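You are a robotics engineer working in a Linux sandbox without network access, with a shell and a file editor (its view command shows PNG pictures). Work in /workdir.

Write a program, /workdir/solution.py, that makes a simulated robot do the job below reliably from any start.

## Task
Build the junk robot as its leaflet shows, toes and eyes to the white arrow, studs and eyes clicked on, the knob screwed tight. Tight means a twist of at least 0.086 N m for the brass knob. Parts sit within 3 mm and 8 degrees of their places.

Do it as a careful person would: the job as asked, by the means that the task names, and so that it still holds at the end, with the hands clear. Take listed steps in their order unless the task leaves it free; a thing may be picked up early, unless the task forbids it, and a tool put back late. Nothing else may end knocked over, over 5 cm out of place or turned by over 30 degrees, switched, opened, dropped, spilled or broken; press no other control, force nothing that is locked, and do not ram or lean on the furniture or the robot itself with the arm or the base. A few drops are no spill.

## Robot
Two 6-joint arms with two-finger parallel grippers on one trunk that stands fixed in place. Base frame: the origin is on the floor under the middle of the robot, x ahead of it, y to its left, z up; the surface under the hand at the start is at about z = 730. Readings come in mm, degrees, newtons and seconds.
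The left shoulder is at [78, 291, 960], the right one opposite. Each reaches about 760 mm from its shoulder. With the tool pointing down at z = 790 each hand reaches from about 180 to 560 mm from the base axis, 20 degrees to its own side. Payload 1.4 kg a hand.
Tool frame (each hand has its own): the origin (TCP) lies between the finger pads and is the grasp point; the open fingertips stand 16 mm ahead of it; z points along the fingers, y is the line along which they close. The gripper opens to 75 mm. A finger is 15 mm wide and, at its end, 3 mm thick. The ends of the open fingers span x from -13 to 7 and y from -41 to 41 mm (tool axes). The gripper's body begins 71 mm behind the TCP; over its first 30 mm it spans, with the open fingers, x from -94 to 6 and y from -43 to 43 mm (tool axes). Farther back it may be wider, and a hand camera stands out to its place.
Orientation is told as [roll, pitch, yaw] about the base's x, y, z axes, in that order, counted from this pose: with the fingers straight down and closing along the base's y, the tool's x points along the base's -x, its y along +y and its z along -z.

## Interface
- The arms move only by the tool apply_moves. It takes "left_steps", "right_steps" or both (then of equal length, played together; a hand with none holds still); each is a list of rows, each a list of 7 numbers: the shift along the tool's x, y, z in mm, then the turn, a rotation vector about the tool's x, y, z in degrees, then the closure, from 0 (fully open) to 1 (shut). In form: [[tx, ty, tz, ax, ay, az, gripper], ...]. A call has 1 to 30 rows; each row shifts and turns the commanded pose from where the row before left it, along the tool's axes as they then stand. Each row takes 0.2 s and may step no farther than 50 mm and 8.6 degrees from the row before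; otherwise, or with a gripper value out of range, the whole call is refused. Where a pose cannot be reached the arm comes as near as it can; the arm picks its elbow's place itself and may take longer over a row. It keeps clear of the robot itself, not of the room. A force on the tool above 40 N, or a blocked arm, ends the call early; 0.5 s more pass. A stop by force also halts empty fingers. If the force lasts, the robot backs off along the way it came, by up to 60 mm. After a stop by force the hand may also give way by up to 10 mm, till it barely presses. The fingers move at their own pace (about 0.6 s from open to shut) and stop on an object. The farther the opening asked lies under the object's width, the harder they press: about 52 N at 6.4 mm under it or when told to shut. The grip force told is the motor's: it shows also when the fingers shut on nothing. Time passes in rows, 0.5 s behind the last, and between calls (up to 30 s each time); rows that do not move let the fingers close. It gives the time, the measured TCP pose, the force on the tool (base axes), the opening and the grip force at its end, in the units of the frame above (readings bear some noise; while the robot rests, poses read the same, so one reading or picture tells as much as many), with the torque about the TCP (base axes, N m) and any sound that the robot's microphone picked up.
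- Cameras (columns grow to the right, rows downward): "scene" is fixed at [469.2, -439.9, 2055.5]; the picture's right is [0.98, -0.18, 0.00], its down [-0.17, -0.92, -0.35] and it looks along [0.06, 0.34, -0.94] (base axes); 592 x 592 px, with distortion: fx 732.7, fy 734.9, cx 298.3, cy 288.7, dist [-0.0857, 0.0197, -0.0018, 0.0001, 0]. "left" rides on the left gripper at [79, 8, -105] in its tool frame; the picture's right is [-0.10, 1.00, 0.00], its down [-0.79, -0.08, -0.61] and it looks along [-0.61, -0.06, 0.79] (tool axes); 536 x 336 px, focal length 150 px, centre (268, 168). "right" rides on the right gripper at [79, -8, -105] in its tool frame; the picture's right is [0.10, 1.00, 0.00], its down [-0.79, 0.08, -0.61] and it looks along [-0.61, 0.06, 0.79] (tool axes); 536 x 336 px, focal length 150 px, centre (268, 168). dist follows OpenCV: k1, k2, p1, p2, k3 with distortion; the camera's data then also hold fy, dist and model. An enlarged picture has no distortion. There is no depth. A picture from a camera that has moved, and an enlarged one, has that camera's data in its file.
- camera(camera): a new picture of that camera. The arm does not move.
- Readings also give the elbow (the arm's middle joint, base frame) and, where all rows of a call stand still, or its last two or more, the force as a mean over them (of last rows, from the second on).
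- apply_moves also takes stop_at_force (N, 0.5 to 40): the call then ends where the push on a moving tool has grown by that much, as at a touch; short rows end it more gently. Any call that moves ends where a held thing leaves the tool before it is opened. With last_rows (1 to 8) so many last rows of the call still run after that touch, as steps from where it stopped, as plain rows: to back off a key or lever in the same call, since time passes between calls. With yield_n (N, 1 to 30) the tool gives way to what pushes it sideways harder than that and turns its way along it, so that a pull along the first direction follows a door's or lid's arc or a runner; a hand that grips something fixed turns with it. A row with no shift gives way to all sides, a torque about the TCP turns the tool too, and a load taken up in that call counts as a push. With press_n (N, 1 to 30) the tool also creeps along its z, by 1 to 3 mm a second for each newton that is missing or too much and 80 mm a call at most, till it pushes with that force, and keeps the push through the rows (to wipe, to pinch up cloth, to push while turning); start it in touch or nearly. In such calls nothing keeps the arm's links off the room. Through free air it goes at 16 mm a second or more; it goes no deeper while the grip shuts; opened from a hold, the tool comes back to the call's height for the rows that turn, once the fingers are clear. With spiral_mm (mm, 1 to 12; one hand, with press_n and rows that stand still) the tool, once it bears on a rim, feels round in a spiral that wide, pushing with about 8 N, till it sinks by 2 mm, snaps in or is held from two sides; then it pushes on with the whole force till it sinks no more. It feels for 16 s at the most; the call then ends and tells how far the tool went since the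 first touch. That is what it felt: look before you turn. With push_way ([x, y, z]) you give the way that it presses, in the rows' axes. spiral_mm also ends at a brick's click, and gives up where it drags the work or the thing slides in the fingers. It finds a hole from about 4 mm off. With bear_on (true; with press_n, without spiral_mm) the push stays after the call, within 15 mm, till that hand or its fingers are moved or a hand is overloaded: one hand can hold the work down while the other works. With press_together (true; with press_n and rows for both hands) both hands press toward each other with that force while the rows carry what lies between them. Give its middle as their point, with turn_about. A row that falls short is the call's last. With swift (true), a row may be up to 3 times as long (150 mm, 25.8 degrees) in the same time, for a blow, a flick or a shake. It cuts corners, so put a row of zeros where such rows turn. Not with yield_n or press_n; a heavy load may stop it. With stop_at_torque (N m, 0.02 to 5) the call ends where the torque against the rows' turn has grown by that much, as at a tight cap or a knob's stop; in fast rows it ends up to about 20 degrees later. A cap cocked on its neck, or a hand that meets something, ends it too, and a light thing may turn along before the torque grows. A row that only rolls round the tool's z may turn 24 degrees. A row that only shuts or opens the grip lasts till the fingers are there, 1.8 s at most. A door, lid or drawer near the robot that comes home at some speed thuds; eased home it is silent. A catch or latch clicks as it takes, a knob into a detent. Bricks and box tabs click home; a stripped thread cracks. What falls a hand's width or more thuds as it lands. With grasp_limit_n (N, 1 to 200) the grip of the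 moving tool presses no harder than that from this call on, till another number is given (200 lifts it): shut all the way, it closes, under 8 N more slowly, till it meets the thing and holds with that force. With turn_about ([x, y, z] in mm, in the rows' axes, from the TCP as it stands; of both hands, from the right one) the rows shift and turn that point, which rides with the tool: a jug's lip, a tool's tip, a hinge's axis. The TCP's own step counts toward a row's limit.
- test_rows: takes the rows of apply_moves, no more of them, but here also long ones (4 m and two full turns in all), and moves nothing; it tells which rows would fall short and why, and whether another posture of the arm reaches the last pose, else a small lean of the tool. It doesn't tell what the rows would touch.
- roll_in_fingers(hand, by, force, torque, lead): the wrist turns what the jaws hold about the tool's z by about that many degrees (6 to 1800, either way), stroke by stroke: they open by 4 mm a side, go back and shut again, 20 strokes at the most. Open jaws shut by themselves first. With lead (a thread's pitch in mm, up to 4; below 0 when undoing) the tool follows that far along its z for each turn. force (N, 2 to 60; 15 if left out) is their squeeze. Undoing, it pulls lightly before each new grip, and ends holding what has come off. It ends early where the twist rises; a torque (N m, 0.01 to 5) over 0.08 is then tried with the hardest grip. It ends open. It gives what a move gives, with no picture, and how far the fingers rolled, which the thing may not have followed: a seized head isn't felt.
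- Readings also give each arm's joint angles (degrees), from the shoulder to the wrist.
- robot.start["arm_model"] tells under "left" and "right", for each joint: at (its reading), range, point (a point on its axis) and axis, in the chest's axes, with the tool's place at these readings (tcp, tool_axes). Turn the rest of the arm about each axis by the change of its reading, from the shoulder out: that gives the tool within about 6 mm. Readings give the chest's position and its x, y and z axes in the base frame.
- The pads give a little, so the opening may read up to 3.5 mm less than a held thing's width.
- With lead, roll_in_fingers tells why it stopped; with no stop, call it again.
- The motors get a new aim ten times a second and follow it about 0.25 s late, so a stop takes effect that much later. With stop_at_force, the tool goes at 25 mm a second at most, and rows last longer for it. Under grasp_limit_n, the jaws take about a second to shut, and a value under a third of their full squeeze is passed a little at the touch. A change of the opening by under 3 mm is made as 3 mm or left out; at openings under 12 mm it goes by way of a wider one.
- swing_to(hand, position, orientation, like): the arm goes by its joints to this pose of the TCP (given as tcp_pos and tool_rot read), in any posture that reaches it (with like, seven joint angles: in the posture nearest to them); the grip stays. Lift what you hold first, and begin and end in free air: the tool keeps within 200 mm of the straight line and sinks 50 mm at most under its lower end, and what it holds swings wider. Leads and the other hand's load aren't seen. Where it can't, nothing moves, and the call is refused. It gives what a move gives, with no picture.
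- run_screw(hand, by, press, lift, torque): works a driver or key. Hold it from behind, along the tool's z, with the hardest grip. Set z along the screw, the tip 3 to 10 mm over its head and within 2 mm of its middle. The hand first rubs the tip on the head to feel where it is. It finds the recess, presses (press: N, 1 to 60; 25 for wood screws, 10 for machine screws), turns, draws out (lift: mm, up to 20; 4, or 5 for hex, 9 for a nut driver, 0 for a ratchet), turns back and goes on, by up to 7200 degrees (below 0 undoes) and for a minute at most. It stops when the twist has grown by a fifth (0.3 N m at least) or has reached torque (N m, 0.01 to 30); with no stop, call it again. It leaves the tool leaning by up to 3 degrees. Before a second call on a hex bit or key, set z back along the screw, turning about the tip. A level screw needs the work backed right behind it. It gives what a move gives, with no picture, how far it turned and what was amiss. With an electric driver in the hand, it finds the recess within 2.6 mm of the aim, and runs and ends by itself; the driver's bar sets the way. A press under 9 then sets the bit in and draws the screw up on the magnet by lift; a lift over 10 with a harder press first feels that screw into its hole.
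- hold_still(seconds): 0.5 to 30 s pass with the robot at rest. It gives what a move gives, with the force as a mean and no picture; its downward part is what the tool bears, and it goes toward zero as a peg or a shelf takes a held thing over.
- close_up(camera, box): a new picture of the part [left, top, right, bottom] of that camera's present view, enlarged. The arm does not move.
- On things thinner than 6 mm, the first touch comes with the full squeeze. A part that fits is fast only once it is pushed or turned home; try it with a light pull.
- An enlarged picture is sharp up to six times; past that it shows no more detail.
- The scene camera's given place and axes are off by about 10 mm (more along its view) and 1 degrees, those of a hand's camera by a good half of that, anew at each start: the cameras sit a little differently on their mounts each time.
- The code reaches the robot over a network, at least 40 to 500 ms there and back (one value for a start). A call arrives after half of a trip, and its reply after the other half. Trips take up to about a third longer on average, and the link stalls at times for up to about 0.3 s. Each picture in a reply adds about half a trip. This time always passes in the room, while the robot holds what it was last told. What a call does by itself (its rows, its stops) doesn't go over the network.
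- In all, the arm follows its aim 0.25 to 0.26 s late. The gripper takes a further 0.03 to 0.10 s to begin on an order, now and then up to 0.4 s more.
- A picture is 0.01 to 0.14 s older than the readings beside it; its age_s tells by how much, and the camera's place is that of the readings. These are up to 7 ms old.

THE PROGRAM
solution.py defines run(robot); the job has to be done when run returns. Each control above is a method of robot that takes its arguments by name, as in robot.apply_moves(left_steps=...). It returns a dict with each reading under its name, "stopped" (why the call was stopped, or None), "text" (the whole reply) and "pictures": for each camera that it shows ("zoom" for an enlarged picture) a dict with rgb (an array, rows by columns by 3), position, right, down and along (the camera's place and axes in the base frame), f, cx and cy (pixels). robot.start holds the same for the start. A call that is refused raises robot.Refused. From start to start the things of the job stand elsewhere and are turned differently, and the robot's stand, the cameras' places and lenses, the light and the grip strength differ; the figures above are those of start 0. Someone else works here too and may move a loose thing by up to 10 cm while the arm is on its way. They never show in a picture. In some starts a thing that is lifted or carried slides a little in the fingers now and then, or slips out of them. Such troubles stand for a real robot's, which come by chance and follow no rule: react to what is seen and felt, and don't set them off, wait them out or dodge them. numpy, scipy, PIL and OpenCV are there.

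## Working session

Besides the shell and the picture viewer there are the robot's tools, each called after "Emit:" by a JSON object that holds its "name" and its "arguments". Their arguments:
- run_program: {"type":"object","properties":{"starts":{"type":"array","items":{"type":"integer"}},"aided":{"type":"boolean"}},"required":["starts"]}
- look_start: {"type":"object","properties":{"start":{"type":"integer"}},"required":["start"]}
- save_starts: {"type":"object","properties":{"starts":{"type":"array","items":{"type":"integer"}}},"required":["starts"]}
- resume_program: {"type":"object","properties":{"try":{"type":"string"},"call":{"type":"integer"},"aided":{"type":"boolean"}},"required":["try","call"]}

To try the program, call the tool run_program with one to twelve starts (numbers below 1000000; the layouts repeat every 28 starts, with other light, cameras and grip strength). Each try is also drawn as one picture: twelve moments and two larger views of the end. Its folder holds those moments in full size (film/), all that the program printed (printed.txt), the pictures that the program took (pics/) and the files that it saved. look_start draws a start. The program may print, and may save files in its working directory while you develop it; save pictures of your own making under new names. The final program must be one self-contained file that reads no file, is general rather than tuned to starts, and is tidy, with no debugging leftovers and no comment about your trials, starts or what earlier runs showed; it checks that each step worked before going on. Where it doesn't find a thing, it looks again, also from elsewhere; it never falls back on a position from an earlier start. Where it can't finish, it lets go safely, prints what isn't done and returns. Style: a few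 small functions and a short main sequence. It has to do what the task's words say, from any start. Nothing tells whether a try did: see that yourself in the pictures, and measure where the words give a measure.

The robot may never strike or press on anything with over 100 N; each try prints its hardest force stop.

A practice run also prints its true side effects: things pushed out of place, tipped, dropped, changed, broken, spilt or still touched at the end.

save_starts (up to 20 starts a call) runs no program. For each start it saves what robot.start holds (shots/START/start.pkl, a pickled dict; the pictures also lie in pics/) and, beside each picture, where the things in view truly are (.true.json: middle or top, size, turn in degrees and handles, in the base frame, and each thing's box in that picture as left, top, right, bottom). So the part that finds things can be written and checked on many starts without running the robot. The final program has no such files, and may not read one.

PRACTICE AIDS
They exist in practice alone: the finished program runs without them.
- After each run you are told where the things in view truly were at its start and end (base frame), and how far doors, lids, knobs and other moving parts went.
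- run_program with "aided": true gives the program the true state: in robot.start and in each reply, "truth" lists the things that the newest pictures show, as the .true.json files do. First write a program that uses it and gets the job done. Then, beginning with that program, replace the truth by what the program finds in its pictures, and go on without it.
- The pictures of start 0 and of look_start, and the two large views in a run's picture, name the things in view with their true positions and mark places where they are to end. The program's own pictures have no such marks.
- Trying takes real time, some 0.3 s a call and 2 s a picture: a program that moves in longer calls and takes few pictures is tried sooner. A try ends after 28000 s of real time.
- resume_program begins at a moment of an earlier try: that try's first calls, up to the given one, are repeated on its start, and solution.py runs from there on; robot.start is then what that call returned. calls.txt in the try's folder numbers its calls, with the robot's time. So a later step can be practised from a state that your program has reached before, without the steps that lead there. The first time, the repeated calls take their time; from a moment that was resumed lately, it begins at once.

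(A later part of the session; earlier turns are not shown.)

```bash
cd /workdir/dev; cat src/6_arm.py src/7_cell.py
```

```text
# ---------------------------------------------------------------- the arms

LINKS = ((Z, (0, 0, 0)), (Y, (20, 0, 0)), (Y, (0, 0, 264)), (Y, (245, 0, 60)), (Z, (74, 0, 0)), (X, (0, 0, 0)))
FLANGE = pose(rot(Y * np.pi / 2), (166.35, 0, -44.05))
LOWEST = np.array([-135, -80, -54, -80, -81, -111]) * DEG
HIGHEST = np.array([135, 110, 79, 81, 81, 111]) * DEG
FRICTION = np.array([0.45, 1.4, 1.1, 1.0, 0.9, 0.75]) * DEG
STIFFNESS = np.array([75, 78, 80, 13, 13, 13]) * 1000.0
BREAKAWAY = np.array([0.7, 2.6, 2.1, 1.7, 1.3, 1.4]) * DEG


def frames(q):
    """The poses of an arm's links and, last, of its tool, seen from its shoulder."""
    chain = [np.eye(4)]
    for (axis, offset), turn in zip(LINKS, q):
        chain.append(chain[-1] @ pose(rot(axis * turn), offset))
    return chain[1:] + [chain[-1] @ FLANGE]


def joints(T):
    """The joint angles for one tool pose or many, seen from the shoulder; beyond the limits where out of reach."""
    def turned(a, b, by):
        return a * np.cos(by) + b * np.sin(by), b * np.cos(by) - a * np.sin(by)

    x, y, z, p = T[..., :3, :].T
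    wrist = p - 166.35 * z - 44.05 * x
    swing = heading(wrist)
    (zx, zy), (yx, yy) = turned(z[0], z[1], swing), turned(y[0], y[1], swing)
    pitch, aside = np.arctan2(-z[2], zx), np.pi / 2 - arccos(zy)
    yz, yx = turned(y[2], yx, pitch)
    out, up = np.hypot(*wrist[:2]) - 20 - 74 * np.cos(pitch), wrist[2] + 74 * np.sin(pitch)
    upper, fore, span = 264, np.hypot(245, 60), np.hypot(out, up)
    shoulder = np.arctan2(out, up) - arccos((upper ** 2 + span ** 2 - fore ** 2) / (2 * upper * span))
    elbow = np.arctan2(245, -60) - arccos((upper ** 2 + fore ** 2 - span ** 2) / (2 * upper * fore))
    return np.array([swing, shoulder, elbow, pitch - shoulder - elbow, aside, np.arctan2(yz, turned(yx, yy, aside)[1])]).T


def levers(q):
    """The lever in metres with which the hand's weight bears on each joint."""
    q, pitch = q.T, q[..., 1:4].sum(-1)
    wrist, none = (0.074 + 0.09 * np.cos(q[4])) * np.cos(pitch), 0 * pitch
    elbow = wrist / 2 + 0.252 * np.cos(q[1] + q[2] - 0.24)
    return np.array([none, elbow + 0.4 * np.sin(q[1]), elbow, wrist, -0.09 * np.sin(q[4]) * np.sin(pitch), none]).T


def leeway(q):
    """How far the joints are from their limits; below zero where they cannot be taken."""
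    return np.minimum(q - LOWEST, HIGHEST - q).min(-1)


def fingers(T, gap):
    return [Body(FINGER, T @ pose(np.diag([1, s, 1]), Y * s * gap / 2)) for s in (1, -1)]


class Camera(Body):
    def __init__(self, robot, name):
        self.robot, self.name, self.data = robot, name, robot.start["pictures"][name]
        axes = Rotation.from_matrix(np.array([self.data[k] for k in ("right", "down", "along")]).T)
        super().__init__(None, pose(axes.as_matrix(), self.data["position"]))
        self.size, self.gain = np.array(self.data["rgb"].shape[1::-1]), np.ones(3, np.float32)

    def pixels(self, points):
        c = apply(inv(self.T), points)
        u = c[..., :2] / np.maximum(c[..., 2:], 1)
        u = u * (1 + self.data.get("dist", [0])[0] * np.minimum(norm(u), 1)[..., None] ** 2)
        return u * self.data["f"] + [self.data["cx"], self.data["cy"]]

    def zoom(self, middle, half):
        half = self.size * np.clip(np.max(half / self.size), 1 / 12, 1 / 2)
        middle = np.clip(middle, half, self.size - half)
        corners = [int(round(v)) for v in (*(middle - half), *(middle + half))]
        return View(self.robot.close_up(camera=self.name, box=corners)["pictures"]["zoom"], self)

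    def view(self, centre, radius):
        """A picture of what lies within a radius of a point."""
        pixels = self.pixels(centre + radius * np.vstack([self.T[:3, :2].T, -self.T[:3, :2].T]))
        return self.zoom(pixels.mean(0), np.ptp(pixels, axis=0) / 2)


class Arm:
    """One arm: its readings, what it was told, and how its true pose differs from the one read."""

    def __init__(self, robot, side, crew):
        self.robot, self.side, self.crew, self.sign = robot, side, crew, 1 if side == "left" else -1
        self.shoulder, self.camera = np.array([60.0, 300 * self.sign, 960]), Camera(robot, side)
        self.errors, self.bias, self.sightings = np.zeros(21), np.zeros(6), []
        self.lead, self.breakaway = np.array([-FRICTION, FRICTION]), np.array([BREAKAWAY, BREAKAWAY])
        self.held, self.opening, self.clicks = None, 75.0, 0
        self.trunk, self.berth, self.mishaps, self.astray = Body(TRUNK, np.eye(4)), 18, [], False
        self.mount = inv(shift(self.shoulder) @ self.pose_read(robot.start)) @ self.camera.T
        self.read(robot.start)
        self.told, self.aim = self.q, frames(self.q)[-1]

    def pose_read(self, reply):
        R = Rotation.from_euler("xyz", reply[self.side + "_tool_rot"], degrees=True).as_matrix() @ DOWN
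        return pose(R, reply[self.side + "_tcp_pos"] - self.shoulder)

    def read(self, reply):
        self.q, self.gap = joints(self.pose_read(reply)), reply[self.side + "_finger_gap"]
        self.force = np.array(reply[self.side + "_contact_force"])
        self.refresh()

    def refresh(self):
        self.camera.T = self.tool(self.q) @ self.mount

    @property
    def T(self):
        return self.camera.T @ inv(self.mount)

    @property
    def hold(self):
        """The pose of the held part in the tool's frame."""
        return self.mount @ self.held.local

    def believe_camera(self):
        """Take the camera's fitted pose as true for the postures near this one."""
        self.bias = self.bias + (self.solve(self.T) - self.q).clip(-0.1, 0.1)

    def links(self, q, errors=None):
        e = self.errors if errors is None else errors
        q = q + e[3:9] + (self.bias if errors is None else 0)
        chain = shift(self.shoulder + e[:3]) @ frames(q + e[9:15] * levers(q))
        chain[-1] = chain[-1] @ pose(rot(e[18:]), e[15:18])
        return chain

    def tool(self, q):
        """Where the tool truly is when the joints read q."""
        return self.links(q)[-1]

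    def solve(self, T):
        """What the joints read when the tool truly is at T."""
        e = self.errors
        q = joints(shift(-self.shoulder - e[:3]) @ T @ inv(pose(rot(e[18:]), e[15:18])))
        return q - e[9:15] * levers(q) - e[3:9] - self.bias

    def strain(self, T):
        """How unwelcome the posture for a tool pose is: near the joints' limits, or near one in which a step failed."""
        q = self.solve(T)
        spare, luck = leeway(q), sum(np.exp(-(norm(q - mishap) / 0.5) ** 2) for mishap in self.mishaps)
        cost = np.exp(-abs(spare) / (6 * DEG)) + 0.15 * q[..., 4] ** 2 + 0.045 * q[..., 5] ** 2 + 0.7 * luck
        return np.where(spare < 0, np.inf, cost)

    def hand(self, T, gap):
        return fingers(T, gap) + [Body(HAND, T), Body(STALK, T), Body(LENS, T @ self.mount)]

    def bodies(self, q=None, gap=None, laden=True):
        chain = self.links(self.q if q is None else q)
        load = [Body(self.held.shape, chain[-1] @ self.hold)] if self.held and laden else []
        return self.hand(chain[-1], gap or self.gap) + load + [Body(WRIST, chain[3]), Body(FOREARM, chain[2])]

    def whole(self, q=None, laden=True):
        """All of the arm, with the berth that the other arm has to give it."""
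        upper = Body(UPPER_ARM, self.links(self.q if q is None else q)[1])
        return [Body(b.shape, b.T, self.berth) for b in self.bodies(q, laden=laden) + [upper]]

    def call(self, control, **arguments):
        try:
            reply = getattr(self.robot, control)(**arguments)
        except self.robot.Refused as refusal:
            raise Trouble(refusal) from None
        for arm in self.crew:
            arm.read(reply)
        self.clicks += any(sound in str(reply.get("heard")) for sound in ("snap", "click"))
        return reply

    def resync(self):
        """Make the commanded pose known again: it becomes the pose read."""
        self.told, self.aim = self.q, frames(self.q)[-1]
        turn = Rotation.from_matrix(self.aim[:3, :3] @ DOWN).as_euler("xyz", degrees=True)
        with suppress(Trouble):
            self.call("swing_to", hand=self.side, position=(self.aim[:3, 3] + self.shoulder).tolist(), orientation=turn.tolist())

    def row(self, q):
        """The row that takes the commanded pose to a posture. Rows count to two decimals only."""
        step = inv(self.aim) @ frames(q)[-1]
        row = np.r_[step[:3, 3], rotvec(step[:3, :3]) / DEG].round(2)
        self.told, self.aim = q, rigid(self.aim @ pose(rot(row[3:] * DEG), row[:3]))
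        return [*row.tolist(), 1 - self.opening / 75]

    def play(self, commands, **options):
        """Send joint commands, one a row."""
        path = [self.told]
        for q in commands:
            x = twist(frames(path[-1])[-1], frames(q)[-1])
            path += list(np.linspace(path[-1], q, int(max(norm(x[:3]) / 47, norm(x[3:]) / DEG / 8.2)) + 2)[1:])
        for first in range(1, len(path), 30):
            reply = self.call("apply_moves", **{self.side + "_steps": [self.row(q) for q in path[first:first + 30]]}, **options)
            if reply["stopped"] or "short by" in reply["text"]:
                self.trunk.berth += 4 * ("robot's body" in reply["text"])
                for arm in self.crew:
                    arm.berth += 4 * ("other arm" in reply["text"])
                self.astray = True
                self.resync()
                raise Trouble(reply["stopped"]) if reply["stopped"] else Blocked(f"the {self.side} arm falls short")
        return reply

    def glide(self, way, pace=30.0, free=True, **options):
        """Go through joint waypoints at pace mm a row, leading each joint by its friction."""
        if leeway(np.array(way)).min() < min(leeway(self.q), 0) - 5 * DEG:
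            raise Blocked(f"the {self.side} arm would pass its limits")
        path = [self.q]
        for q in np.clip(way, LOWEST - 3 * DEG, HIGHEST + 3 * DEG):
            d = abs(q - path[-1])
            lengths = [twist(frames(a)[-1], frames(a + (q - path[-1]) / 20)[-1]) for a in np.linspace(path[-1], q, 4)]
            rows = max(max(norm(t[:3]), norm(t[3:]) * 300) for t in lengths) * 20 / pace
            path += list(np.linspace(path[-1], q, int(max(rows, d.max() * 150 / pace)) + 2)[1:])
        path, sense, turned = np.array(path), np.zeros(6), self.q
        commands = []
        for n in range(1, len(path)):
            ahead = np.where(abs(path[n] - turned) > 0.1 * DEG, np.sign(path[n] - turned), 0)
            sense, turned = np.where(ahead, ahead, sense), np.where(ahead, path[n], turned)
            lead = self.lead.mean(0) + sense * np.ptp(self.lead, axis=0) / 2
            if n == 1 or abs(lead - (commands[-1] - path[n - 1])).max() > DEG:
                commands.append(path[n - 1] + (self.lead.mean(0) + lead) / 2)
            commands.append(path[n] + lead)
        reply = self.play(commands + [commands[-1]] * 2 + [path[-1] + self.lead.mean(0)], **options)
        if abs(path[-1] - self.q).max() > (5 if free else 14) * DEG:
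            self.play([self.q] * 2)
            raise Trouble(f"the {self.side} arm has met something")
        if free:
            miss = np.clip(path[-1] - self.q, -0.6 * DEG, 0.6 * DEG)
            self.lead += 0.5 * miss * [sense < 0, sense > 0]
            self.lead = np.clip(self.lead * [[-1], [1]], 0.1 * FRICTION, 2.2 * FRICTION) * [[-1], [1]]
        return reply

    def go(self, T, pace, free=True, **options):
        """Take the tool to a pose by the straight way."""
        x = twist(self.T, T)
        count = int(max(norm(x[:3]), norm(x[3:]) * 150) / 15) + 1
        return self.glide([self.solve(twisted(self.T, x * (n + 1) / count)) for n in range(count)], pace, free, **options)

    def circle(self, centre, turn, pace, sink=0.0, **options):
        """Swing the tool round the upright line through a point."""
        poses = [shift(-Z * sink) @ about(centre, Z * t) @ self.T for t in np.linspace(0, turn, int(abs(turn) * 4) + 2)]
        return self.glide([self.solve(T) for T in poses[1:]], pace, False, **options)

    def nudge(self, change):
        """Turn joints by a fraction of a degree, each with a short pulse past its friction."""
        before, side, sense = self.q, (change > 0).astype(int), np.sign(change)
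        rest = before + self.lead.mean(0)
        self.play([rest + sense * self.breakaway[side, range(6)] + 2 * np.clip(change, -0.8 * DEG, 0.8 * DEG), rest + change])
        self.breakaway[side, range(6)] += np.clip(1.2 * sense * (change - (self.q - before)), -0.4 * DEG, 0.3 * DEG)
        self.breakaway = np.clip(self.breakaway, 0.4 * BREAKAWAY, 1.7 * BREAKAWAY)

    def sway(self, q, point):
        """How a point (in the tool's frame) moves with each joint."""
        chain = self.links(q)
        axes = [T[:3, :3] @ axis for T, (axis, _) in zip(chain, LINKS)]
        return np.cross(axes, apply(chain[-1], point) - chain[:-1, :3, 3])

    def stroke(self, q, point, way):
        """The one joint that moves a point most nearly that way: its turn for a mm, and the way it truly goes."""
        sway = self.sway(q, point)
        n = np.argmax(abs(sway @ way) / (norm(sway) + 25))
        sense = np.sign(sway[n] @ way)
        return np.eye(6)[n] * sense / norm(sway[n]), unit(sway[n]) * sense

    def trim(self, goal, points, axis, across, along):
        """Nudge the tool until points (in the tool's frame) are where the goal has them, within the two tolerances."""
        W = ((EYE - np.outer(axis, axis)) / across + np.outer(axis, axis) / along) / np.sqrt(len(points))
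        wrist, misses = [3, 4, 5][:1 + len(points)], []
        for n in range(14):
            miss = ((apply(goal, points) - apply(self.T, points)) @ W).ravel()
            misses.append(norm(miss))
            if misses[-1] < 1 or n > np.argmin(misses) + 5 or leeway(self.q) < -2.5 * DEG:
                break
            J, choices = np.hstack([self.sway(self.q, point) @ W for point in points]), []
            for used, price in ((wrist, 0), (wrist + [0], 0.3), (wrist + [1], 0.6), (wrist + [2], 0.6)):
                change = np.zeros(6)
                change[used] = np.linalg.solve(J[used] @ J[used].T + 200 * np.eye(len(used)), J[used] @ miss)
                choices.append((norm(change @ J - miss) ** 2 + 800 * change @ change + price, change))
            change = min(choices, key=lambda c: c[0])[1]
            self.nudge(change * (norm(J) * abs(change) > 0.4) / max(1, abs(change).max() / (1.5 * DEG)))
        log("  trim" if misses[-1] < 1 else "  trim failed", n, np.linalg.solve(W, miss[:3]))

    def push(self, force, point):
        """Press with a force at a point (in the tool's frame), then ease off."""
        lead = self.sway(self.q, point) @ force / STIFFNESS
        ramp = np.r_[np.linspace(0, 1, int(norm(force) / 2) + 2), 1, 1, 1, 0.7, 0.4, 0.1]
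        return self.play(self.q + self.lead.mean(0) + np.outer(ramp, lead))

    def grip(self, opening, **options):
        self.opening = float(np.clip(opening, 0, 75))
        return self.play([self.told], **options)

# ---------------------------------------------------------------- the workplace

OPEN = 16.0
FIRM = 200
TIGHT = 0.13
HOME = 1.8


class Part(Body):
    """One of the things of the job; it is sure once the pictures leave no doubt about how it lies."""

    def __init__(self, kind):
        super().__init__(kind, None)
        self.regrips, self.sure = 0, False


class Cell:
    """The robot and what it knows of the things around it."""

    def __init__(self, robot):
        self.scene, self.arms = Camera(robot, "scene"), []
        self.parts = [Part(k) for k in (STAND, SHOE, SHOE, REEL, REEL, CHINA, CHINA, TIN, STUD, STUD, COG, LIMB, LIMB,
                                        COLLAR, HEAD, EYEBALL, EYEBALL, DOME, BLUE, KNOB)]
        self.stand, self.tin, self.head = (next(p for p in self.parts if p.shape is k) for k in (STAND, TIN, HEAD))
        self.arms += [Arm(robot, side, self.arms) for side in ("left", "right")]
        self.board, self.easel, self.fixed = None, None, []
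        self.seats, self.phantoms, self.changed, self.patience = leaflet(self), [], False, 30

    def other(self, arm):
        return self.arms[arm is self.arms[0]]

    def resting(self, *but):
        return [p for p in self.parts if p.T is not None and p not in but and all(p is not a.held for a in self.arms)]

    def built(self, *but):
        return [p for p in self.resting(*but) if p.rides(self.stand)]

    def loose(self, *kinds):
        return [p for p in self.resting(self.stand) if not p.carrier and p.shape in (kinds or [p.shape])]

    def obstacles(self, arm, *but):
        return [arm.trunk] + self.fixed + self.resting(*but)

    def screens(self):
        """All that may hide something from a camera."""
        bodies = [p for p in self.parts if p.T is not None] + [self.board, self.arms[0].trunk]
        for arm in self.arms:
            for body in arm.whole(laden=False):
                body.attach(arm.camera)
                bodies.append(body)
        return bodies


def way_is_free(arm, a, b, obstacles, slack):
    """Whether the straight way between two postures keeps clear; near its ends, slack will do."""
    length = abs(b - a) @ [450, 400, 350, 240, 170, 130]
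    for t in RANDOM.permutation(np.linspace(0, 1, int(length / 40) + 3)[1:-1]):
        wanted = min(14, slack[0] + t * length / 15, slack[1] + (1 - t) * length / 15)
        if clearance(arm.bodies(a + t * (b - a)), obstacles) < wanted:
            return False
    return True


def escape(arm, q, obstacles):
    """Postures on a straight way from q out into the open."""
    T, gap = arm.tool(q), clearance(arm.bodies(q), obstacles, OPEN)
    back, trials = -T[:3, 2], [(2 * gap - 5, [q])]
    along = (T @ arm.hold)[:3, 2] if arm.held else T[:3, 0] * np.sign(T[2, 0])
    ways = [back, Z, back + Z, back * [1, 1, 0.1], along, along + back] + [X, X + Z] * int(clearance(arm.bodies(q), [arm.trunk]) < 10)
    for way in unit(np.array(ways)) if gap < OPEN else ():
        path, gaps = [q], [gap]
        while gaps[-1] < OPEN and len(path) < 14 and gaps[-1] > min(gap - 2, 1):
            ahead = arm.solve(shift(way * 10 * len(path)) @ T)
            if leeway(ahead) < -DEG:
                break
            path.append(ahead)
            gaps.append(clearance(arm.bodies(ahead), obstacles, OPEN))
            trials.append((min(gaps[1:]) + gaps[-1] - 0.3 * len(path) - 5 * max(0, min(gap, 6) - min(gaps)), list(path)))
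    return max(trials, key=lambda t: t[0])[1]


def step_aside(arm, q, attempt):
    """A posture near q: at first one straight above it, later also one drawn in or shifted at random."""
    choice = RANDOM.integers(3) * (attempt > 7)
    if choice == 1:
        drawn_in = np.r_[q[0], RANDOM.uniform([-60, -10, 0], [0, 40, 60]) * DEG, q[4:] * RANDOM.uniform(0.5, 1)]
        return q + RANDOM.uniform(0.1, 1) * (drawn_in - q)
    way = RANDOM.normal(0, 45, 3) if choice else Z * RANDOM.uniform(20, min(50 + 25 * attempt, 240))
    return arm.solve(shift(way) @ arm.tool(q))


def route(arm, start, goal, obstacles):
    """Joint waypoints from one posture to another around the obstacles, or None. Ways grow from both ends until they meet."""
    def branch(path):
        return path, clearance(arm.bodies(path[-1]), obstacles) - 2

    def joins(a, b):
        return way_is_free(arm, a[0][-1], b[0][-1], obstacles, (a[1], b[1]))

    trees = [branch([start])], [branch([goal])]
    if joins(trees[0][0], trees[1][0]):
        return [goal]
    for attempt in range(500):
        own, other = trees[attempt % 2], trees[1 - attempt % 2]
        parent = own[RANDOM.integers(len(own)) * (attempt > 20)]
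        new = branch(parent[0] + [step_aside(arm, parent[0][-1], attempt)])
        if leeway(new[0][-1]) > 0 and new[1] >= min(12, parent[1]) and joins(parent, new):
            own.append(new)
            for partner in other[:1] + other[1:][-2:]:
                if joins(new, partner):
                    return (new[0] + partner[0][::-1])[::1 - attempt % 2 * 2][1:]
    return None


def move(cell, arm, goal):
    """Take an arm to a posture, round all that is in its way."""
    if goal is arm.q:
        return
    other, way = cell.other(arm).whole(), None
    obstacles = cell.obstacles(arm) + other
    if clearance(arm.whole(goal), other) > -15:
        out, home = escape(arm, arm.q, obstacles), escape(arm, goal, obstacles)[::-1]
        way = route(arm, out[-1], home[0], obstacles)
    if way is None:
        raise Blocked(f"no free way for the {arm.side} arm")
    arm.bias = arm.bias * np.exp(-(norm(goal - arm.q) / 0.5) ** 2)
    for leg, pace in ((out[1:], 10), (way, 25 if arm.held else 33), (home[1:], 10)):
        if leg:
            arm.glide(leg, pace)


def travel(cell, arm, goal):
    """Take an arm to a posture; the other arm makes room where it has to."""
    try:
        move(cell, arm, goal)
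    except Blocked:
        move(cell, cell.other(arm), folded(cell, cell.other(arm)))
        move(cell, arm, goal)


def folded(cell, arm):
    """The posture in which an arm is at its side, out of the scene camera's view of the board."""
    postures = [np.array([swing * arm.sign, -25, 25, 70, 0, 0]) * DEG for swing in range(75, 0, -15)]
    return next((q for q in postures if clearance(arm.bodies(q), [arm.trunk] + cell.fixed) > 10), postures[-1])


def park(cell, *arms):
    for arm in arms or cell.arms:
        if abs(folded(cell, arm) - arm.q).max() > 3 * DEG:
            travel(cell, arm, folded(cell, arm))
        if arm.astray:
            arm.astray = False
            arm.resync()


def aiming(arm, target, distance, bearing, lean, dip=0.0):
    """The posture whose camera looks at a target from a distance, the tool leaning toward a bearing."""
    R = rot(Z * bearing) @ rot(-Y * lean) @ DOWN
    sight = R @ rot(Y * dip) @ arm.mount[:3, 2]
    return arm.solve(pose(R, target - distance * sight - R @ arm.mount[:3, 3]))


def measure_mount(arm):
    """Find where a hand's camera truly sits, from its pictures of the fingers."""
    def attempt(_):
        return [fit([view], pair, {lens: doubt * spread(1, 0.09)}, [Body(HAND, shift(Z * 2))], reaches).min()
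                for (view, pair), doubt, reaches in zip(shots, (6, 2), ((70, 20, 8, 3), (20, 8, 4, 3)))][-1]

    lens, shots = Body(None, arm.mount), []
    lens.gain = arm.camera.gain
    for opening in (25, 70):
        arm.grip(opening)
        shots.append((arm.camera.view(apply(arm.T, [0, 0, 4]), 36), fingers(np.eye(4), arm.gap)))
        shots[-1][0].camera = lens
    keep_best([lens], attempt, range(5))
    arm.mount = lens.T
    arm.refresh()


def learn_errors(arm):
    """Fit the arm's error model to the places where its camera was found."""
    scale = np.r_[25, 25, 3, [3 * DEG] * 6, np.array([0.01, 2, 3, 6, 6, 0.01]) * DEG, spread(1, 0.4)]

    def misses(x):
        return np.array([twist(arm.links(q, x * scale)[-1] @ arm.mount, T) / spread(1, 0.23) for q, T in arm.sightings])

    x = arm.errors / scale
    for _ in range(4):
        now = misses(x)
        trust = 1 / np.sqrt(1 + (norm(now) / max(2 * np.median(norm(now)), 3)) ** 4)[:, None]
        J = np.array([((misses(x + 1e-3 * e) - now) * trust).ravel() / 1e-3 for e in np.eye(len(x))])
        x = x - np.linalg.solve(J @ J.T + np.eye(len(x)), J @ (now * trust).ravel() + x)
    arm.errors, arm.bias = x * scale, np.zeros(6)
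    arm.refresh()


def calibrate(cell, arm):
    """Look at the board from many sides and learn how the arm's readings are off."""
    def sighting(doubt):
        reach, free = int(view.f * doubt / 60) + 7, {arm.camera: doubt * spread(1, 0.17)}
        return np.sort(fit([view], marks, free, cell.screens(), (reach, reach // 3, 4, 3)))[-6:].mean()

    marks, wanted = [cell.board] + cell.resting(), 12
    park(cell, cell.other(arm))
    for _ in range(2000):
        known = len(arm.sightings)
        target = apply(cell.board.T, RANDOM.uniform([-130, -80, 0], [130, 80, 0]))
        bearing = heading(target - arm.shoulder) + (known > 1) * RANDOM.uniform(0.2, 1.3) * (-1) ** (known // 3)
        q = aiming(arm, target, RANDOM.uniform(220, 420), bearing, RANDOM.uniform(-15, 25 + 40 * (known > 2)) * DEG,
                   RANDOM.uniform(15, 35) * DEG)
        berth = 70 if known < 3 else 35
        if leeway(q) < 2 * DEG or clearance(arm.bodies(q), cell.obstacles(arm), berth) < berth:
            continue
        travel(cell, arm, q)
        view = arm.camera.view(target, 170)
        if known < 2:
            balance(cell, view)
        if keep_best([arm.camera], sighting, [16 if known == 0 else 6 if known < 4 else 3] * 4, 0.6) > 0.5:
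            arm.sightings.append((arm.q, arm.camera.T))
            learn_errors(arm)
            arm.trunk.T = about(arm.shoulder, Z * arm.errors[3] / 2) @ shift(arm.errors[:3])
        if len(arm.sightings) == wanted:
            log(arm.errors[:3], arm.errors[3:15] / DEG, arm.errors[15:18], arm.errors[18:] / DEG)
            return
    raise Trouble(f"the {arm.side} camera does not find the board")


def snap(*a):
    pass


def log(*a):
    print(*[np.round(x, 2) if isinstance(x, (float, np.ndarray)) else x for x in a], flush=True)
```

```bash
cd /workdir/dev; cat src/4_vision.py src/8_find.py
```

```text
# ---------------------------------------------------------------- fitting shapes to pictures

def spread(shift_mm, turn_deg):
    return np.r_[np.broadcast_to(shift_mm, 3), np.broadcast_to(turn_deg, 3) * DEG]


def spread_in(T, shift_mm, turn_deg):
    """The covariance of a spread that is given along the axes of T."""
    axes = block_diag(T[:3, :3], T[:3, :3]) * spread(shift_mm, turn_deg)
    return axes @ axes.T


def flat(shift_mm, turn_deg):
    return spread([shift_mm, shift_mm, 0.001], [0.001, 0.001, turn_deg])


class View:
    """An enlarged picture and the camera that took it."""

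    def __init__(self, picture, camera):
        self.rgb, self.f, self.camera = picture["rgb"], picture["f"], camera
        self.middle = np.array([picture["cx"], picture["cy"]]) - 0.5
        self.size = np.array(self.rgb.shape[1::-1])
        self.smooth = cv2.GaussianBlur(self.rgb.astype(np.float32), (0, 0), 0.7)

    def pixels(self, points):
        c = apply(inv(self.camera.T), points)
        return c[..., :2] / np.maximum(c[..., 2:], 1) * self.f + self.middle

    def colours(self, pixels):
        return cv2.remap(self.smooth, pixels.astype(np.float32), None, cv2.INTER_LINEAR,
                         borderMode=cv2.BORDER_REPLICATE) * self.camera.gain

    def inside(self, pixels, margin=3):
        return ((pixels > margin) & (pixels < self.size - 1 - margin)).all(-1)

    def covers(self, body):
        depth = apply(inv(self.camera.T), body.centre)[2] - body.shape.radius
        return depth < 10 or self.inside(self.pixels(body.centre), -1.5 * self.f * body.shape.radius / depth)


def tints(rgb):
    red, green, blue = np.moveaxis(np.log(rgb + 12), -1, 0)
    return red - green, blue - green, (red + green + blue) / 3 - np.float32(np.log(140))


def likeness(tint, colour):
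    """From 0 to 1, how well tints go with an entry of COLOURS; glare may have paled them."""
    (a, b, light), (red, blue, slack, least, most) = tint, colour
    depth = np.clip((a * red + b * blue) / (red ** 2 + blue ** 2 + 1e-9), 0.9 - 6 * np.minimum(slack, 0.06), 1.3)
    off = ((a - depth * red) ** 2 + (b - depth * blue) ** 2) / slack ** 2
    return np.exp(-0.5 * (off + ((light - np.clip(light, least, most)) / 0.15) ** 2))


def visible(eye, points, bodies):
    """Which points none of the bodies hide from the eye."""
    rays, lengths, seen = unit(points - eye), norm(points - eye), np.ones(len(points), bool)
    for body in bodies:
        i = np.flatnonzero(passes(eye, rays, lengths, body.centre, body.shape.radius) & seen)
        if len(i):
            seen[i] = ~body.shape.hides(apply(inv(body.T), eye), rays[i] @ body.T[:3, :3], lengths[i])
    return seen


def outline(view, body, others, most=250):
    """Points on a body's visible outline and creases: place, pixel, outward direction, piece."""
    eye, rows, R = view.camera.T[:3, 3], body.shape.edges, body.T[:3, :3]
    back = unit(apply(inv(body.T), eye) - rows[:, :3])
    f, g = (back * rows[:, 6:9]).sum(1), (back * rows[:, 9:12]).sum(1)
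    sharp = (rows[:, 6:9] * rows[:, 9:12]).sum(1) < body.shape.crease
    rows = rows[(f * g < 0) | ((f > 0.15) & (g > 0.15) & sharp)]
    points = apply(body.T, rows[:, :3])
    pixels = view.pixels(points)
    i = np.flatnonzero(view.inside(pixels))
    i = i[np.sort(np.unique(pixels[i] // 2 @ [1, 4096], return_index=True)[1])[:2 * most]]
    i = i[visible(eye, points[i], {body, *others})][:most]
    rows, points, pixels = rows[i], points[i], pixels[i]
    across = unit(view.pixels(points + 0.01 * rows[:, 3:6] @ R.T) - pixels)[:, ::-1] * [1, -1]
    out = view.pixels(points + 0.01 * (rows[:, 6:9] + rows[:, 9:12]) @ R.T) - pixels
    return points, pixels, across * np.sign((out * across).sum(1))[:, None], rows[:, -1].astype(int)


def contrast(a, b):
    """How much two colours differ; shading counts little."""
    d = a - b
    grey = d.mean(-1, keepdims=True)
    return norm(2 * (d - grey) + 0.6 * grey)


def edges_near(view, pixels, across, expected, reach):
    """Edges of the picture across each outline point: which point, offset in pixels, strength."""
    line = pixels[:, None] + across[:, None] * np.arange(-reach - 2, reach + 3)[:, None]
    side = across[:, None, ::-1] * [1, -1]
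    left, right = view.colours(line - side), view.colours(line + side)
    colour = (left + right) / 2
    slope = np.maximum(contrast(colour[:, 2:], colour[:, :-2]) - contrast(left, right)[:, 1:-1], 0)
    a, b, c = slope[:, :-2], slope[:, 1:-1], slope[:, 2:]
    level = b / (colour[:, 2:-2].mean(2) + 25)
    i, k = np.nonzero((b >= a) & (b > c) & (level > 0.02))
    offset = k - reach + (a - c)[i, k] / (2 * (a - 2 * b + c)[i, k])
    inner, outer = (likeness(tints(colour[i, k + n]), expected[i].T) if len(i) else 0 for n in (0, 4))
    vivid = norm(expected[i, :2]) > 0.25
    level = level[i, k] * (0.25 + 0.75 * inner) * (1 - 0.5 * outer * vivid)
    return i, offset, level / (level + 0.06) * (0.7 + 0.3 * inner)


def search(J, i, offset, strength, reach, covariance):
    """The change of poses, drawn from their spread, that lays most outline points on edges."""
    table = np.zeros((len(J), 2 * reach + 3), np.float32)
    table[i, np.rint(offset).astype(int) + reach + 1] = strength ** 2
    some = RANDOM.permutation(len(J))[:200]
    tries = RANDOM.standard_normal((1000, J.shape[1])) @ np.linalg.cholesky(covariance).T
    for blur in np.maximum(reach / np.array([4, 6, 9, 13, 20]), 0.8):
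        wide = cv2.GaussianBlur(cv2.dilate(table[some], np.ones((1, 2 * int(blur) + 1))), (0, 1), blur)
        wide[:, [0, -1]] = 0
        column = np.clip(np.rint(tries @ J[some].T).astype(int) + reach + 1, 0, 2 * reach + 2)
        best = tries[np.argsort(-wide[np.arange(len(some)), column].sum(1))[:50]]
        a, b, c = best[RANDOM.integers(0, 50, (3, 950))]
        tries = np.vstack([best, a + 0.4 * (b - c)])
    return best[0]


def fit(views, bodies, free, others=(), reaches=(12, 5, 3)):
    """Move the free bodies and cameras until the outlines of the bodies lie on the pictures' edges.

    free gives for each the spread of its shift and turn. Returns each body's share of matched outline.
    """
    covariance = block_diag(*[np.diag(np.square(s)) if np.ndim(s) == 1 else s for s in free.values()])
    prior, x = np.linalg.inv(covariance), np.zeros(len(covariance))
    before = [(b.local @ inv(b.T), b.T) for b in free]
    for reach in reaches:
        found, total = [], 0
        for view in views:
            for n, body in enumerate(bodies):
                points, pixels, across, piece = outline(view, body, [*bodies, *others]) if view.covers(body) else [[]] * 4
                if len(points) < 4:
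                    continue
                c = apply(inv(view.camera.T), points)
                g = np.c_[across, -(across * c[:, :2]).sum(1) / c[:, 2]] * view.f / c[:, 2:] @ view.camera.T[:3, :3].T
                J = np.hstack([np.c_[g, np.cross(points - b.T[:3, 3], g)] * (body.rides(b) - (b is view.camera))
                               for b in free])
                i, offset, strength = edges_near(view, pixels, across, body.shape.colours[piece], reach)
                found.append((J, np.full(len(J), n), i + total, offset, strength))
                total += len(J)
        if not found:
            return np.zeros(len(bodies))
        J, owner, i, offset, strength = map(np.concatenate, zip(*found))
        step = search(J, i, offset, strength, reach, covariance) if reach == reaches[0] > 6 else 0 * x
        for blur in np.geomspace(max(reach / 5, 1), max(reach / 12, 0.7), 6):
            pull = strength ** 2 * np.exp(-0.5 * ((offset - (J @ step)[i]) / blur) ** 2)
            weight = np.bincount(i, pull, total)
            aim = np.bincount(i, pull * offset, total) / (weight + 1e-12)
            weight = weight / (weight + 0.15)
            A = J.T * weight / (2 * blur) ** 2
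            step = np.linalg.solve(A @ J + prior, A @ aim - prior @ x)
        x += step
        for b, (to_carrier, T), change in zip(free, before, x.reshape(-1, 6)):
            b.local = rigid(to_carrier @ twisted(T, change))
    return np.bincount(owner, weight, len(bodies)) / (np.bincount(owner, minlength=len(bodies)) + 5)


def keep_best(bodies, attempt, variants, enough=np.inf):
    """Try variants of a fit, each from the bodies' present poses, until one scores enough. Returns the best score."""
    def put(poses):
        for body, local in zip(bodies, poses):
            body.local = local

    start, results = [body.local for body in bodies], []
    for variant in variants:
        put(start)
        results.append((attempt(variant), [body.local for body in bodies]))
        if results[-1][0] > enough:
            break
    score, best = max(results, key=lambda r: r[0])
    put(best)
    return score


def surface(view, body, others, most=300):
    """Colours seen on a body's visible surface, and the piece of each."""
    eye, rows = view.camera.T[:3, 3], body.shape.skin
    rows = rows[(unit(apply(inv(body.T), eye) - rows[:, :3]) * rows[:, 3:6]).sum(1) > 0.25]
    rows = rows[view.inside(view.pixels(apply(body.T, rows[:, :3])))][:most]
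    rows = rows[visible(eye, apply(body.T, rows[:, :3]), {body, *others})]
    if not len(rows):
        return np.zeros((0, 3)), np.zeros(0, int)
    return view.colours(view.pixels(apply(body.T, rows[None, :, :3])))[0], rows[:, -1].astype(int)


def colour_match(views, body, others):
    """From 0 to 1, how well the pictures show a body's colours where it is thought to be."""
    colours, piece = map(np.concatenate, zip(*[surface(view, body, others) for view in views]))
    names = np.array([p.colour for p in body.shape.pieces])[piece]
    like = likeness(tints(colours), body.shape.colours[piece].T)
    groups = [like[names == name] for name in set(names) - set(VAGUE)]
    return sum(g.sum() / np.sqrt(len(g)) for g in groups) / (sum(np.sqrt(len(g)) for g in groups) + 0.5)
# ---------------------------------------------------------------- finding things

def ground(cell, points):
    """Height of the table, the board or the stand's foot under each point."""
    on_board = (abs(apply(inv(cell.board.T), points)[..., :2]) < BOARD.pieces[0].half[:2]).all(-1)
    on_stand = cell.stand.T is not None and norm((points - cell.stand.T[:3, 3])[..., :2]) < 56
    return cell.board.T[2, 3] - 12 * ~on_board + 16 * on_stand


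def ray(view, pixels):
    u = (pixels - view.middle) / view.f
    return np.concatenate([u, np.ones_like(u[..., :1])], -1) @ view.camera.T[:3, :3].T


def settle(cell, body, eye):
    """Slide a body along the line of sight until it lies on what is under it."""
    sight = (body.centre - eye) / (body.centre - eye)[2]
    for _ in range(3):
        points = apply(body.T, np.vstack([body.shape.cloud, body.shape.corners]))
        body.T = shift(sight * (ground(cell, points) - points[:, 2]).max()) @ body.T


def paint(view, bodies, canvas, values=None, corner=0, scale=1):
    """Draw the bodies' pieces on a canvas from far to near."""
    pieces = [(apply(b.T, p.corners), p.colour) for b in bodies for p in b.shape.pieces]
    depths = [apply(inv(view.camera.T), corners)[:, 2].min() for corners, _ in pieces]
    for n in np.argsort(depths)[::-1]:
        if depths[n] > 5:
            hull = cv2.convexHull(np.rint((view.pixels(pieces[n][0]) - corner) * scale * 8).astype(np.int32))
            cv2.fillConvexPoly(canvas, hull, values[pieces[n][1]] if values else 1, shift=3)
    return canvas


def ways_to_lie(cell, kind, place):
    """Orientations that a part may have at a place: resting on a face, or leaning over the board's edge."""
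    out = abs(apply(inv(cell.board.T), place)[:2]) - BOARD.pieces[0].half[:2]
    outward = cell.board.T[:3, out.argmax()] * np.sign(apply(inv(cell.board.T), place)[out.argmax()])
    leans = [a for a in (11, 28, 45, 60) if abs(out.max()) < kind.radius * (1 + (kind is LIMB)) and a * kind.radius < 1150]
    for lean, rest in [(0, r) for r in kind.rests] + [(a, r) for a in leans for r in kind.rests if abs(r[2, 2]) > 0.99 or a < 15]:
        count = 1 if kind.plain and abs(rest[2, 2]) > 0.99 else int(np.clip(kind.radius * 1.3, 18, 60))
        yield lean, [rot(np.cross(Z, outward) * lean * DEG) @ rot(Z * 2 * np.pi * n / count) @ rest for n in range(count)]


def best_guesses(cell, view, maps, kind, frame):
    """For each way to lie, the pose in which a kind of part covers the colours in a frame of the picture best."""
    eye, sight = view.camera.T[:3, 3], ray(view, frame[:2] + frame[2:] / 2)
    place = eye + sight * (cell.board.T[2, 3] + min(kind.centre[2], 30) - eye[2]) / sight[2]
    density = view.f / apply(inv(view.camera.T), place)[2]
    scale = min(1, (10 + 0.45 * kind.radius) / kind.radius / density)
    half = int(1.2 * kind.radius * density * scale) + 4
    reach = half + int(0.4 * half + (frame[2:].max() / 3 + 35 * density * (kind.radius > 40)) * scale)
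    corner = view.pixels(place) - reach / scale
    names = sorted({p.colour for p in kind.pieces} - set(VAGUE))
    crops = [cv2.warpAffine(maps[n], np.c_[2 * np.eye(2), -corner] * scale, (2 * reach, 2 * reach)) for n in names]
    values, guesses = {n: k + 1 for k, n in enumerate(names + VAGUE)}, []
    for lean, turns in ways_to_lie(cell, kind, place):
        trials = []
        for R in turns:
            body = Body(kind, pose(R, place - R @ kind.centre))
            stamp = paint(view, [body], np.zeros((2 * half, 2 * half), np.uint8), values,
                          view.pixels(place) - half / scale, scale)
            masks = [np.float32(stamp == values[n]) for n in names]
            masks = [m / np.sqrt(m.sum() + 9) / sum(np.sqrt(k.sum()) for k in masks) for m in masks]
            rim = np.float32((cv2.dilate(stamp, np.ones((5, 5))) > 0) & (stamp == 0))
            masks[names.index(kind.pieces[0].colour)] -= 0.8 * rim / rim.sum()
            match = sum(cv2.matchTemplate(c, np.float32(m), cv2.TM_CCORR) for c, m in zip(crops, masks))
            _, score, _, at = cv2.minMaxLoc(match)
            body.T = shift(eye + ray(view, corner + np.add(at, half) / scale) * view.f / density - place) @ body.T
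            trials.append((score, lean, body))
        trials.sort(key=lambda t: -t[0])
        opposite = [t for t in trials if np.trace(t[2].T[:3, :3].T @ trials[0][2].T[:3, :3]) < 0]
        guesses += trials[:1] + opposite[:1]
    top = max(g[0] for g in guesses)
    return sorted([g for g in guesses if g[0] > max(0.3, top - 0.15)], key=lambda g: g[1] / 500 - g[0])[:6]


def colour_maps(cell, view, kinds, screens):
    """For each colour of these kinds, where the picture (at half size) shows it, apart from known things."""
    sight = ray(view, np.dstack(np.meshgrid(*[np.arange(0, n, 8) for n in view.size])))
    eye = view.camera.T[:3, 3]
    below = apply(inv(cell.board.T), eye + sight * (cell.board.T[2, 3] - eye[2]) / np.minimum(sight[..., 2:], -0.01))
    known = paint(view, [b for b in screens if b is not cell.board], np.zeros(view.size[::-1], np.uint8))
    free = cv2.dilate(known, np.ones((3, 3)))[::2, ::2] == 0
    table = (abs(below[..., :2]) < [420, 230 + 120 * (TIN in kinds)]).all(-1)
    free &= table.repeat(4, 0).repeat(4, 1)[:free.shape[0], :free.shape[1]]
    tint = tints(view.smooth[::2, ::2] * view.camera.gain)
    return {name: np.float32(likeness(tint, COLOURS[name]) * free) for name in {p.colour for k in kinds for p in k.pieces}}


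def credit(views, body, screens, edge_score):
    """How believable a fitted pose is; most parts lie as they are meant to."""
    up = abs(body.T[2, 2]) if body.shape.ends_alike else body.T[2, 2]
    return edge_score * np.sqrt(colour_match(views, body, screens)) - 0.03 * (up < 0.999) - 0.03 * (up < 0.75)


def turn_right_way(views, body, screens):
    """Give a body half a turn if its marks clearly show on another side. Returns whether they do."""
    def evidence(T):
        marks, others = Body(kind.marks, T), [Body(kind, T)] + [b for b in screens if b is not body]
        colours, piece = map(np.concatenate, zip(*[surface(view, marks, others) for view in views]))
        red, blue, light = tints(colours)
        tint = (-0.35 * blue, blue, light + 0.2) if kind is TIN else (red, blue, light)  # its peg mirrors the teal
        return (likeness(tint, kind.marks.colours[piece].T) - 0.35).sum()

    kind = body.shape
    poses = [kind.flipped(body.T, axis) for axis in [0 * X, Z] + [X, Y] * (kind is HEAD)]
    scores = [evidence(T) + 5 * (T is poses[0]) for T in poses] if kind.marks else [0]
    log("  marks", np.array(scores)) if kind.marks else 0
    body.T = poses[np.argmax(scores)]
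    return np.argmax(scores) > 0


def proposals(cell, view, kinds, screens):
    """Scored poses for parts of these kinds in one picture."""
    maps, found = colour_maps(cell, view, kinds, screens), []
    for kind in kinds:
        mask = sum(maps[piece.colour] for piece in kind.pieces[:1 + (kind is REEL)]) > 0.5
        mask = cv2.morphologyEx(np.uint8(mask), cv2.MORPH_OPEN, np.ones((2, 2)))
        for blob in cv2.connectedComponentsWithStats(cv2.dilate(mask, np.ones((2, 2))))[2][1:] * [2, 2, 2, 2, 4]:
            depth = (cell.board.T[2, 3] - view.camera.T[2, 3]) / ray(view, blob[:2] + blob[2:4] / 2)[2]
            if not 0.6 * kind.pieces[0].radius < np.sqrt(blob[4]) * depth / view.f < 3 * kind.radius:
                continue
            for _, lean, body in best_guesses(cell, view, maps, kind, blob[:4]):
                tilt = 0.12 if lean or 0.1 < abs(body.T[2, 2]) < 0.99 else 1e-4
                for reaches in ((int(3 * view.f / depth) + 4, 4), (3, 3)):
                    settle(cell, body, view.camera.T[:3, 3])
                    score = fit([view], [body], {body: [1.5, 1.5, 0.01, tilt, tilt, 0.1]}, screens, reaches)[0]
                found.append((credit([view], body, screens, score), body))
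    return found


def overlap(a, b):
    return any(p.distance(apply(inv(b.T) @ a.T, [q.centre for q in a.shape.pieces])).min() < 1
               for p in b.shape.pieces) or clearance([a], [b]) < -3


def recognise(cell, view):
    """Give a pose to each part that has none and that shows in a picture."""
    for large in (True, False):
        kinds = [k for k in dict.fromkeys(p.shape for p in cell.parts if p.T is None) if (k.radius > 30) == large]
        for score, body in sorted(proposals(cell, view, kinds, cell.screens()) if kinds else [], key=lambda f: -f[0]):
            lost = [p for p in cell.parts if p.T is None and p.shape is body.shape]
            taken = cell.resting() + [p for p in cell.phantoms if p.shape is body.shape]
            if lost and score > 0.3 and not any(overlap(body, p) for p in taken):
                turn_right_way([view], body, cell.screens())
                lost[0].T, lost[0].sure = body.T, score > 0.5 and body.T[2, 2] > 0.9999 and not on_edge(cell, body)
                log("found", body.shape.name, score, body.centre, np.arccos(body.T[2, 2].clip(-1, 1)) / DEG, lost[0].sure)


def on_edge(cell, body):
    return np.ptp(ground(cell, apply(body.T, body.shape.corners))) > 0


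def notice_changes(cell, view):
    """Forget the poses of those loose parts that a picture does not show where they were."""
    notice_turning(cell, view)
    for part in cell.loose():
        size = part.shape.radius * view.f / norm(part.centre - view.camera.T[:3, 3])
        if size < 8 or not view.inside(view.pixels(part.centre), size):
            continue
        body, screens = Body(part.shape, part.T), [b for b in cell.screens() if b is not part]
        if (len(surface(view, body, screens)[1]) > 0.5 * len(surface(view, body, [])[1]) + 5
                and colour_match([view], body, screens) < 0.2
                and fit([view], [body], {body: spread(1, 1)}, screens, (5, 3))[0] < 0.3):
            log("gone", part.shape.name, part.centre)
            part.T, cell.changed = None, True


def notice_turning(cell, view):
    """Correct the poses of the stand and of the head on it where a picture clearly shows them otherwise."""
    def attempt(turn):
        if turn is None:
            return 1.2 * fit([view], bodies, {part: flat(0.5 * bool(play) + 0.01, 0.3)}, cell.screens(), (4, 3)).sum() + 0.15
        part.T = part.T @ pose(rot(Z * turn * DEG))
        return fit([view], bodies, {part: flat(play + 0.01, 10)}, cell.screens(), (25, 8, 4, 3)).sum() - abs(turn) / 500

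    for part, play, turns in ((cell.stand, 3, [None, 0]), (cell.head, 0, [None, 0, -25, 25, -50, 50])):
        bodies, start = [p for p in cell.built() if p.rides(part)], part.T
        if bodies and cell.tin.rides(cell.stand):
            keep_best([part], attempt, turns, 0.75 * len(bodies))
            log("turned", part.shape.name, twist(start, part.T) / spread(1, 1)) if norm(twist(start, part.T) / spread(1, 1)) > 2 else 0


def survey(cell):
    """One sharp picture of the board and its surroundings, joined from enlarged ones."""
    camera = cell.scene
    spots = camera.pixels(apply(cell.board.T, [[x, y, z] for x in range(-380, 400, 20) for y in range(-220, 240, 20)
                                               for z in (0, 100 * (abs(x) < 260 and abs(y) < 170))]))
    spots = spots[((spots > 0) & (spots < camera.size)).all(1)]
    side = max(camera.data["f"] * 250 / norm(cell.board.centre - camera.T[:3, 3]), camera.size[0] / 6.2)
    tiles = [camera.zoom(spots.min(0) + (n + 0.5) * side, side * 0.53) for n in np.unique((spots - spots.min(0)) // side, axis=0)]
    f = min(t.f for t in tiles)
    middle = np.max([t.middle * f / t.f for t in tiles], 0)
    size = (middle + np.max([(t.size - t.middle) * f / t.f for t in tiles], 0)).astype(int)
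    rgb = np.zeros((*size[::-1], 3), np.uint8)
    for t in tiles:
        warp = np.c_[np.eye(2) * f / t.f, middle - t.middle * f / t.f]
        cv2.warpAffine(t.rgb, warp, size, rgb, cv2.INTER_LINEAR, cv2.BORDER_TRANSPARENT)
    return View({"rgb": rgb, "f": f, "cx": middle[0] + 0.5, "cy": middle[1] + 0.5}, camera)


def greenness(colours):
    red, blue, _ = tints(colours)
    return -(red + blue) / 2


def find_board(cell):
    """The board's pose, roughly: where, within the arms' reach, a grey rectangle of its size lies on the green table."""
    view, step = View(cell.scene.data, cell.scene), 6
    places = np.dstack(np.meshgrid(np.arange(50, 900, step), np.arange(-450, 550, step), BOARD_LEVEL))
    colours = view.colours(cell.scene.pixels(places))
    green, lit = greenness(colours), (tints(colours)[2] > -0.7) & view.inside(cell.scene.pixels(places))
    grey = np.float32(np.sign(np.percentile(green[lit], 90) - 0.065 - green) * lit)
    reach, trials = np.min([norm((places - arm.shoulder)[..., :2]) for arm in cell.arms], 0) < 620, []
    for turn in np.arange(-90, 90, 2) * DEG:
        offsets = np.dstack(np.meshgrid(*[np.arange(-60, 61) * step] * 2)) @ rot(Z * turn)[:2, :2]
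        outside = (abs(offsets) - BOARD.pieces[0].half[:2]).max(2)
        _, score, _, at = cv2.minMaxLoc(cv2.filter2D(grey, -1, -np.sign(outside) * (abs(outside) < 40)) * reach)
        trials.append((score, pose(rot(Z * turn), places[at[1], at[0]])))
    T = max(trials, key=lambda t: t[0])[1]
    log("board", [round(s) for s, P in sorted(trials, key=lambda t: -t[0]) if P is T or norm(P[:3, 3] - T[:3, 3]) > 40][:2])
    T = T if T[:3, 1] @ T[:3, 3] > 0 else T @ pose(rot(Z * np.pi))
    cell.board, cell.easel = Body(BOARD, T), Body(EASEL, T @ shift([30, 185, -12]))
    cell.fixed += [cell.board, cell.easel, Body(TABLE, T), Body(WALL, T)]


def find_easel(cell, view):
    """Where the leaflet stands: along its foot the table's green ends."""
    def step(T):
        green = greenness(view.colours(view.pixels(apply(T, strips))))
        return np.minimum(green[:2].mean(0) - green[2:].mean(0), 0.1).sum()

    strips = np.dstack(np.meshgrid(np.arange(-210, 211, 10), [-7, -3, 3, 7], 0))
    cell.easel.T = max((cell.board.T @ pose(rot(Z * turn * DEG), (x, y, -12)) for turn in range(-16, 17)
                        for x in range(-100, 160, 15) for y in range(195, 300, 3)), key=step)


def balance(cell, view):
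    """Set a camera's gain so that the board looks middle grey."""
    view.camera.gain *= 128 / np.median(surface(view, cell.board, cell.screens())[0], 0)


def align_scene(cell):
    """Correct the scene camera's pose on the board's edges, then find the parts."""
    whole, free = cell.scene.view(cell.board.centre, 360), {cell.scene: [7, 7, 15, .012, .012, .015]}
    keep_best([cell.scene], lambda _: fit([whole], [cell.board], free, cell.screens(), (40, 12, 4, 3))[0], range(4))
    view = survey(cell)
    log("board", fit([view], [cell.board], {cell.scene: [5, 5, 8, .004, .004, .002]}, cell.screens(), (6, 4, 3)))
    balance(cell, view)
    find_easel(cell, whole)
    recognise(cell, view)
```

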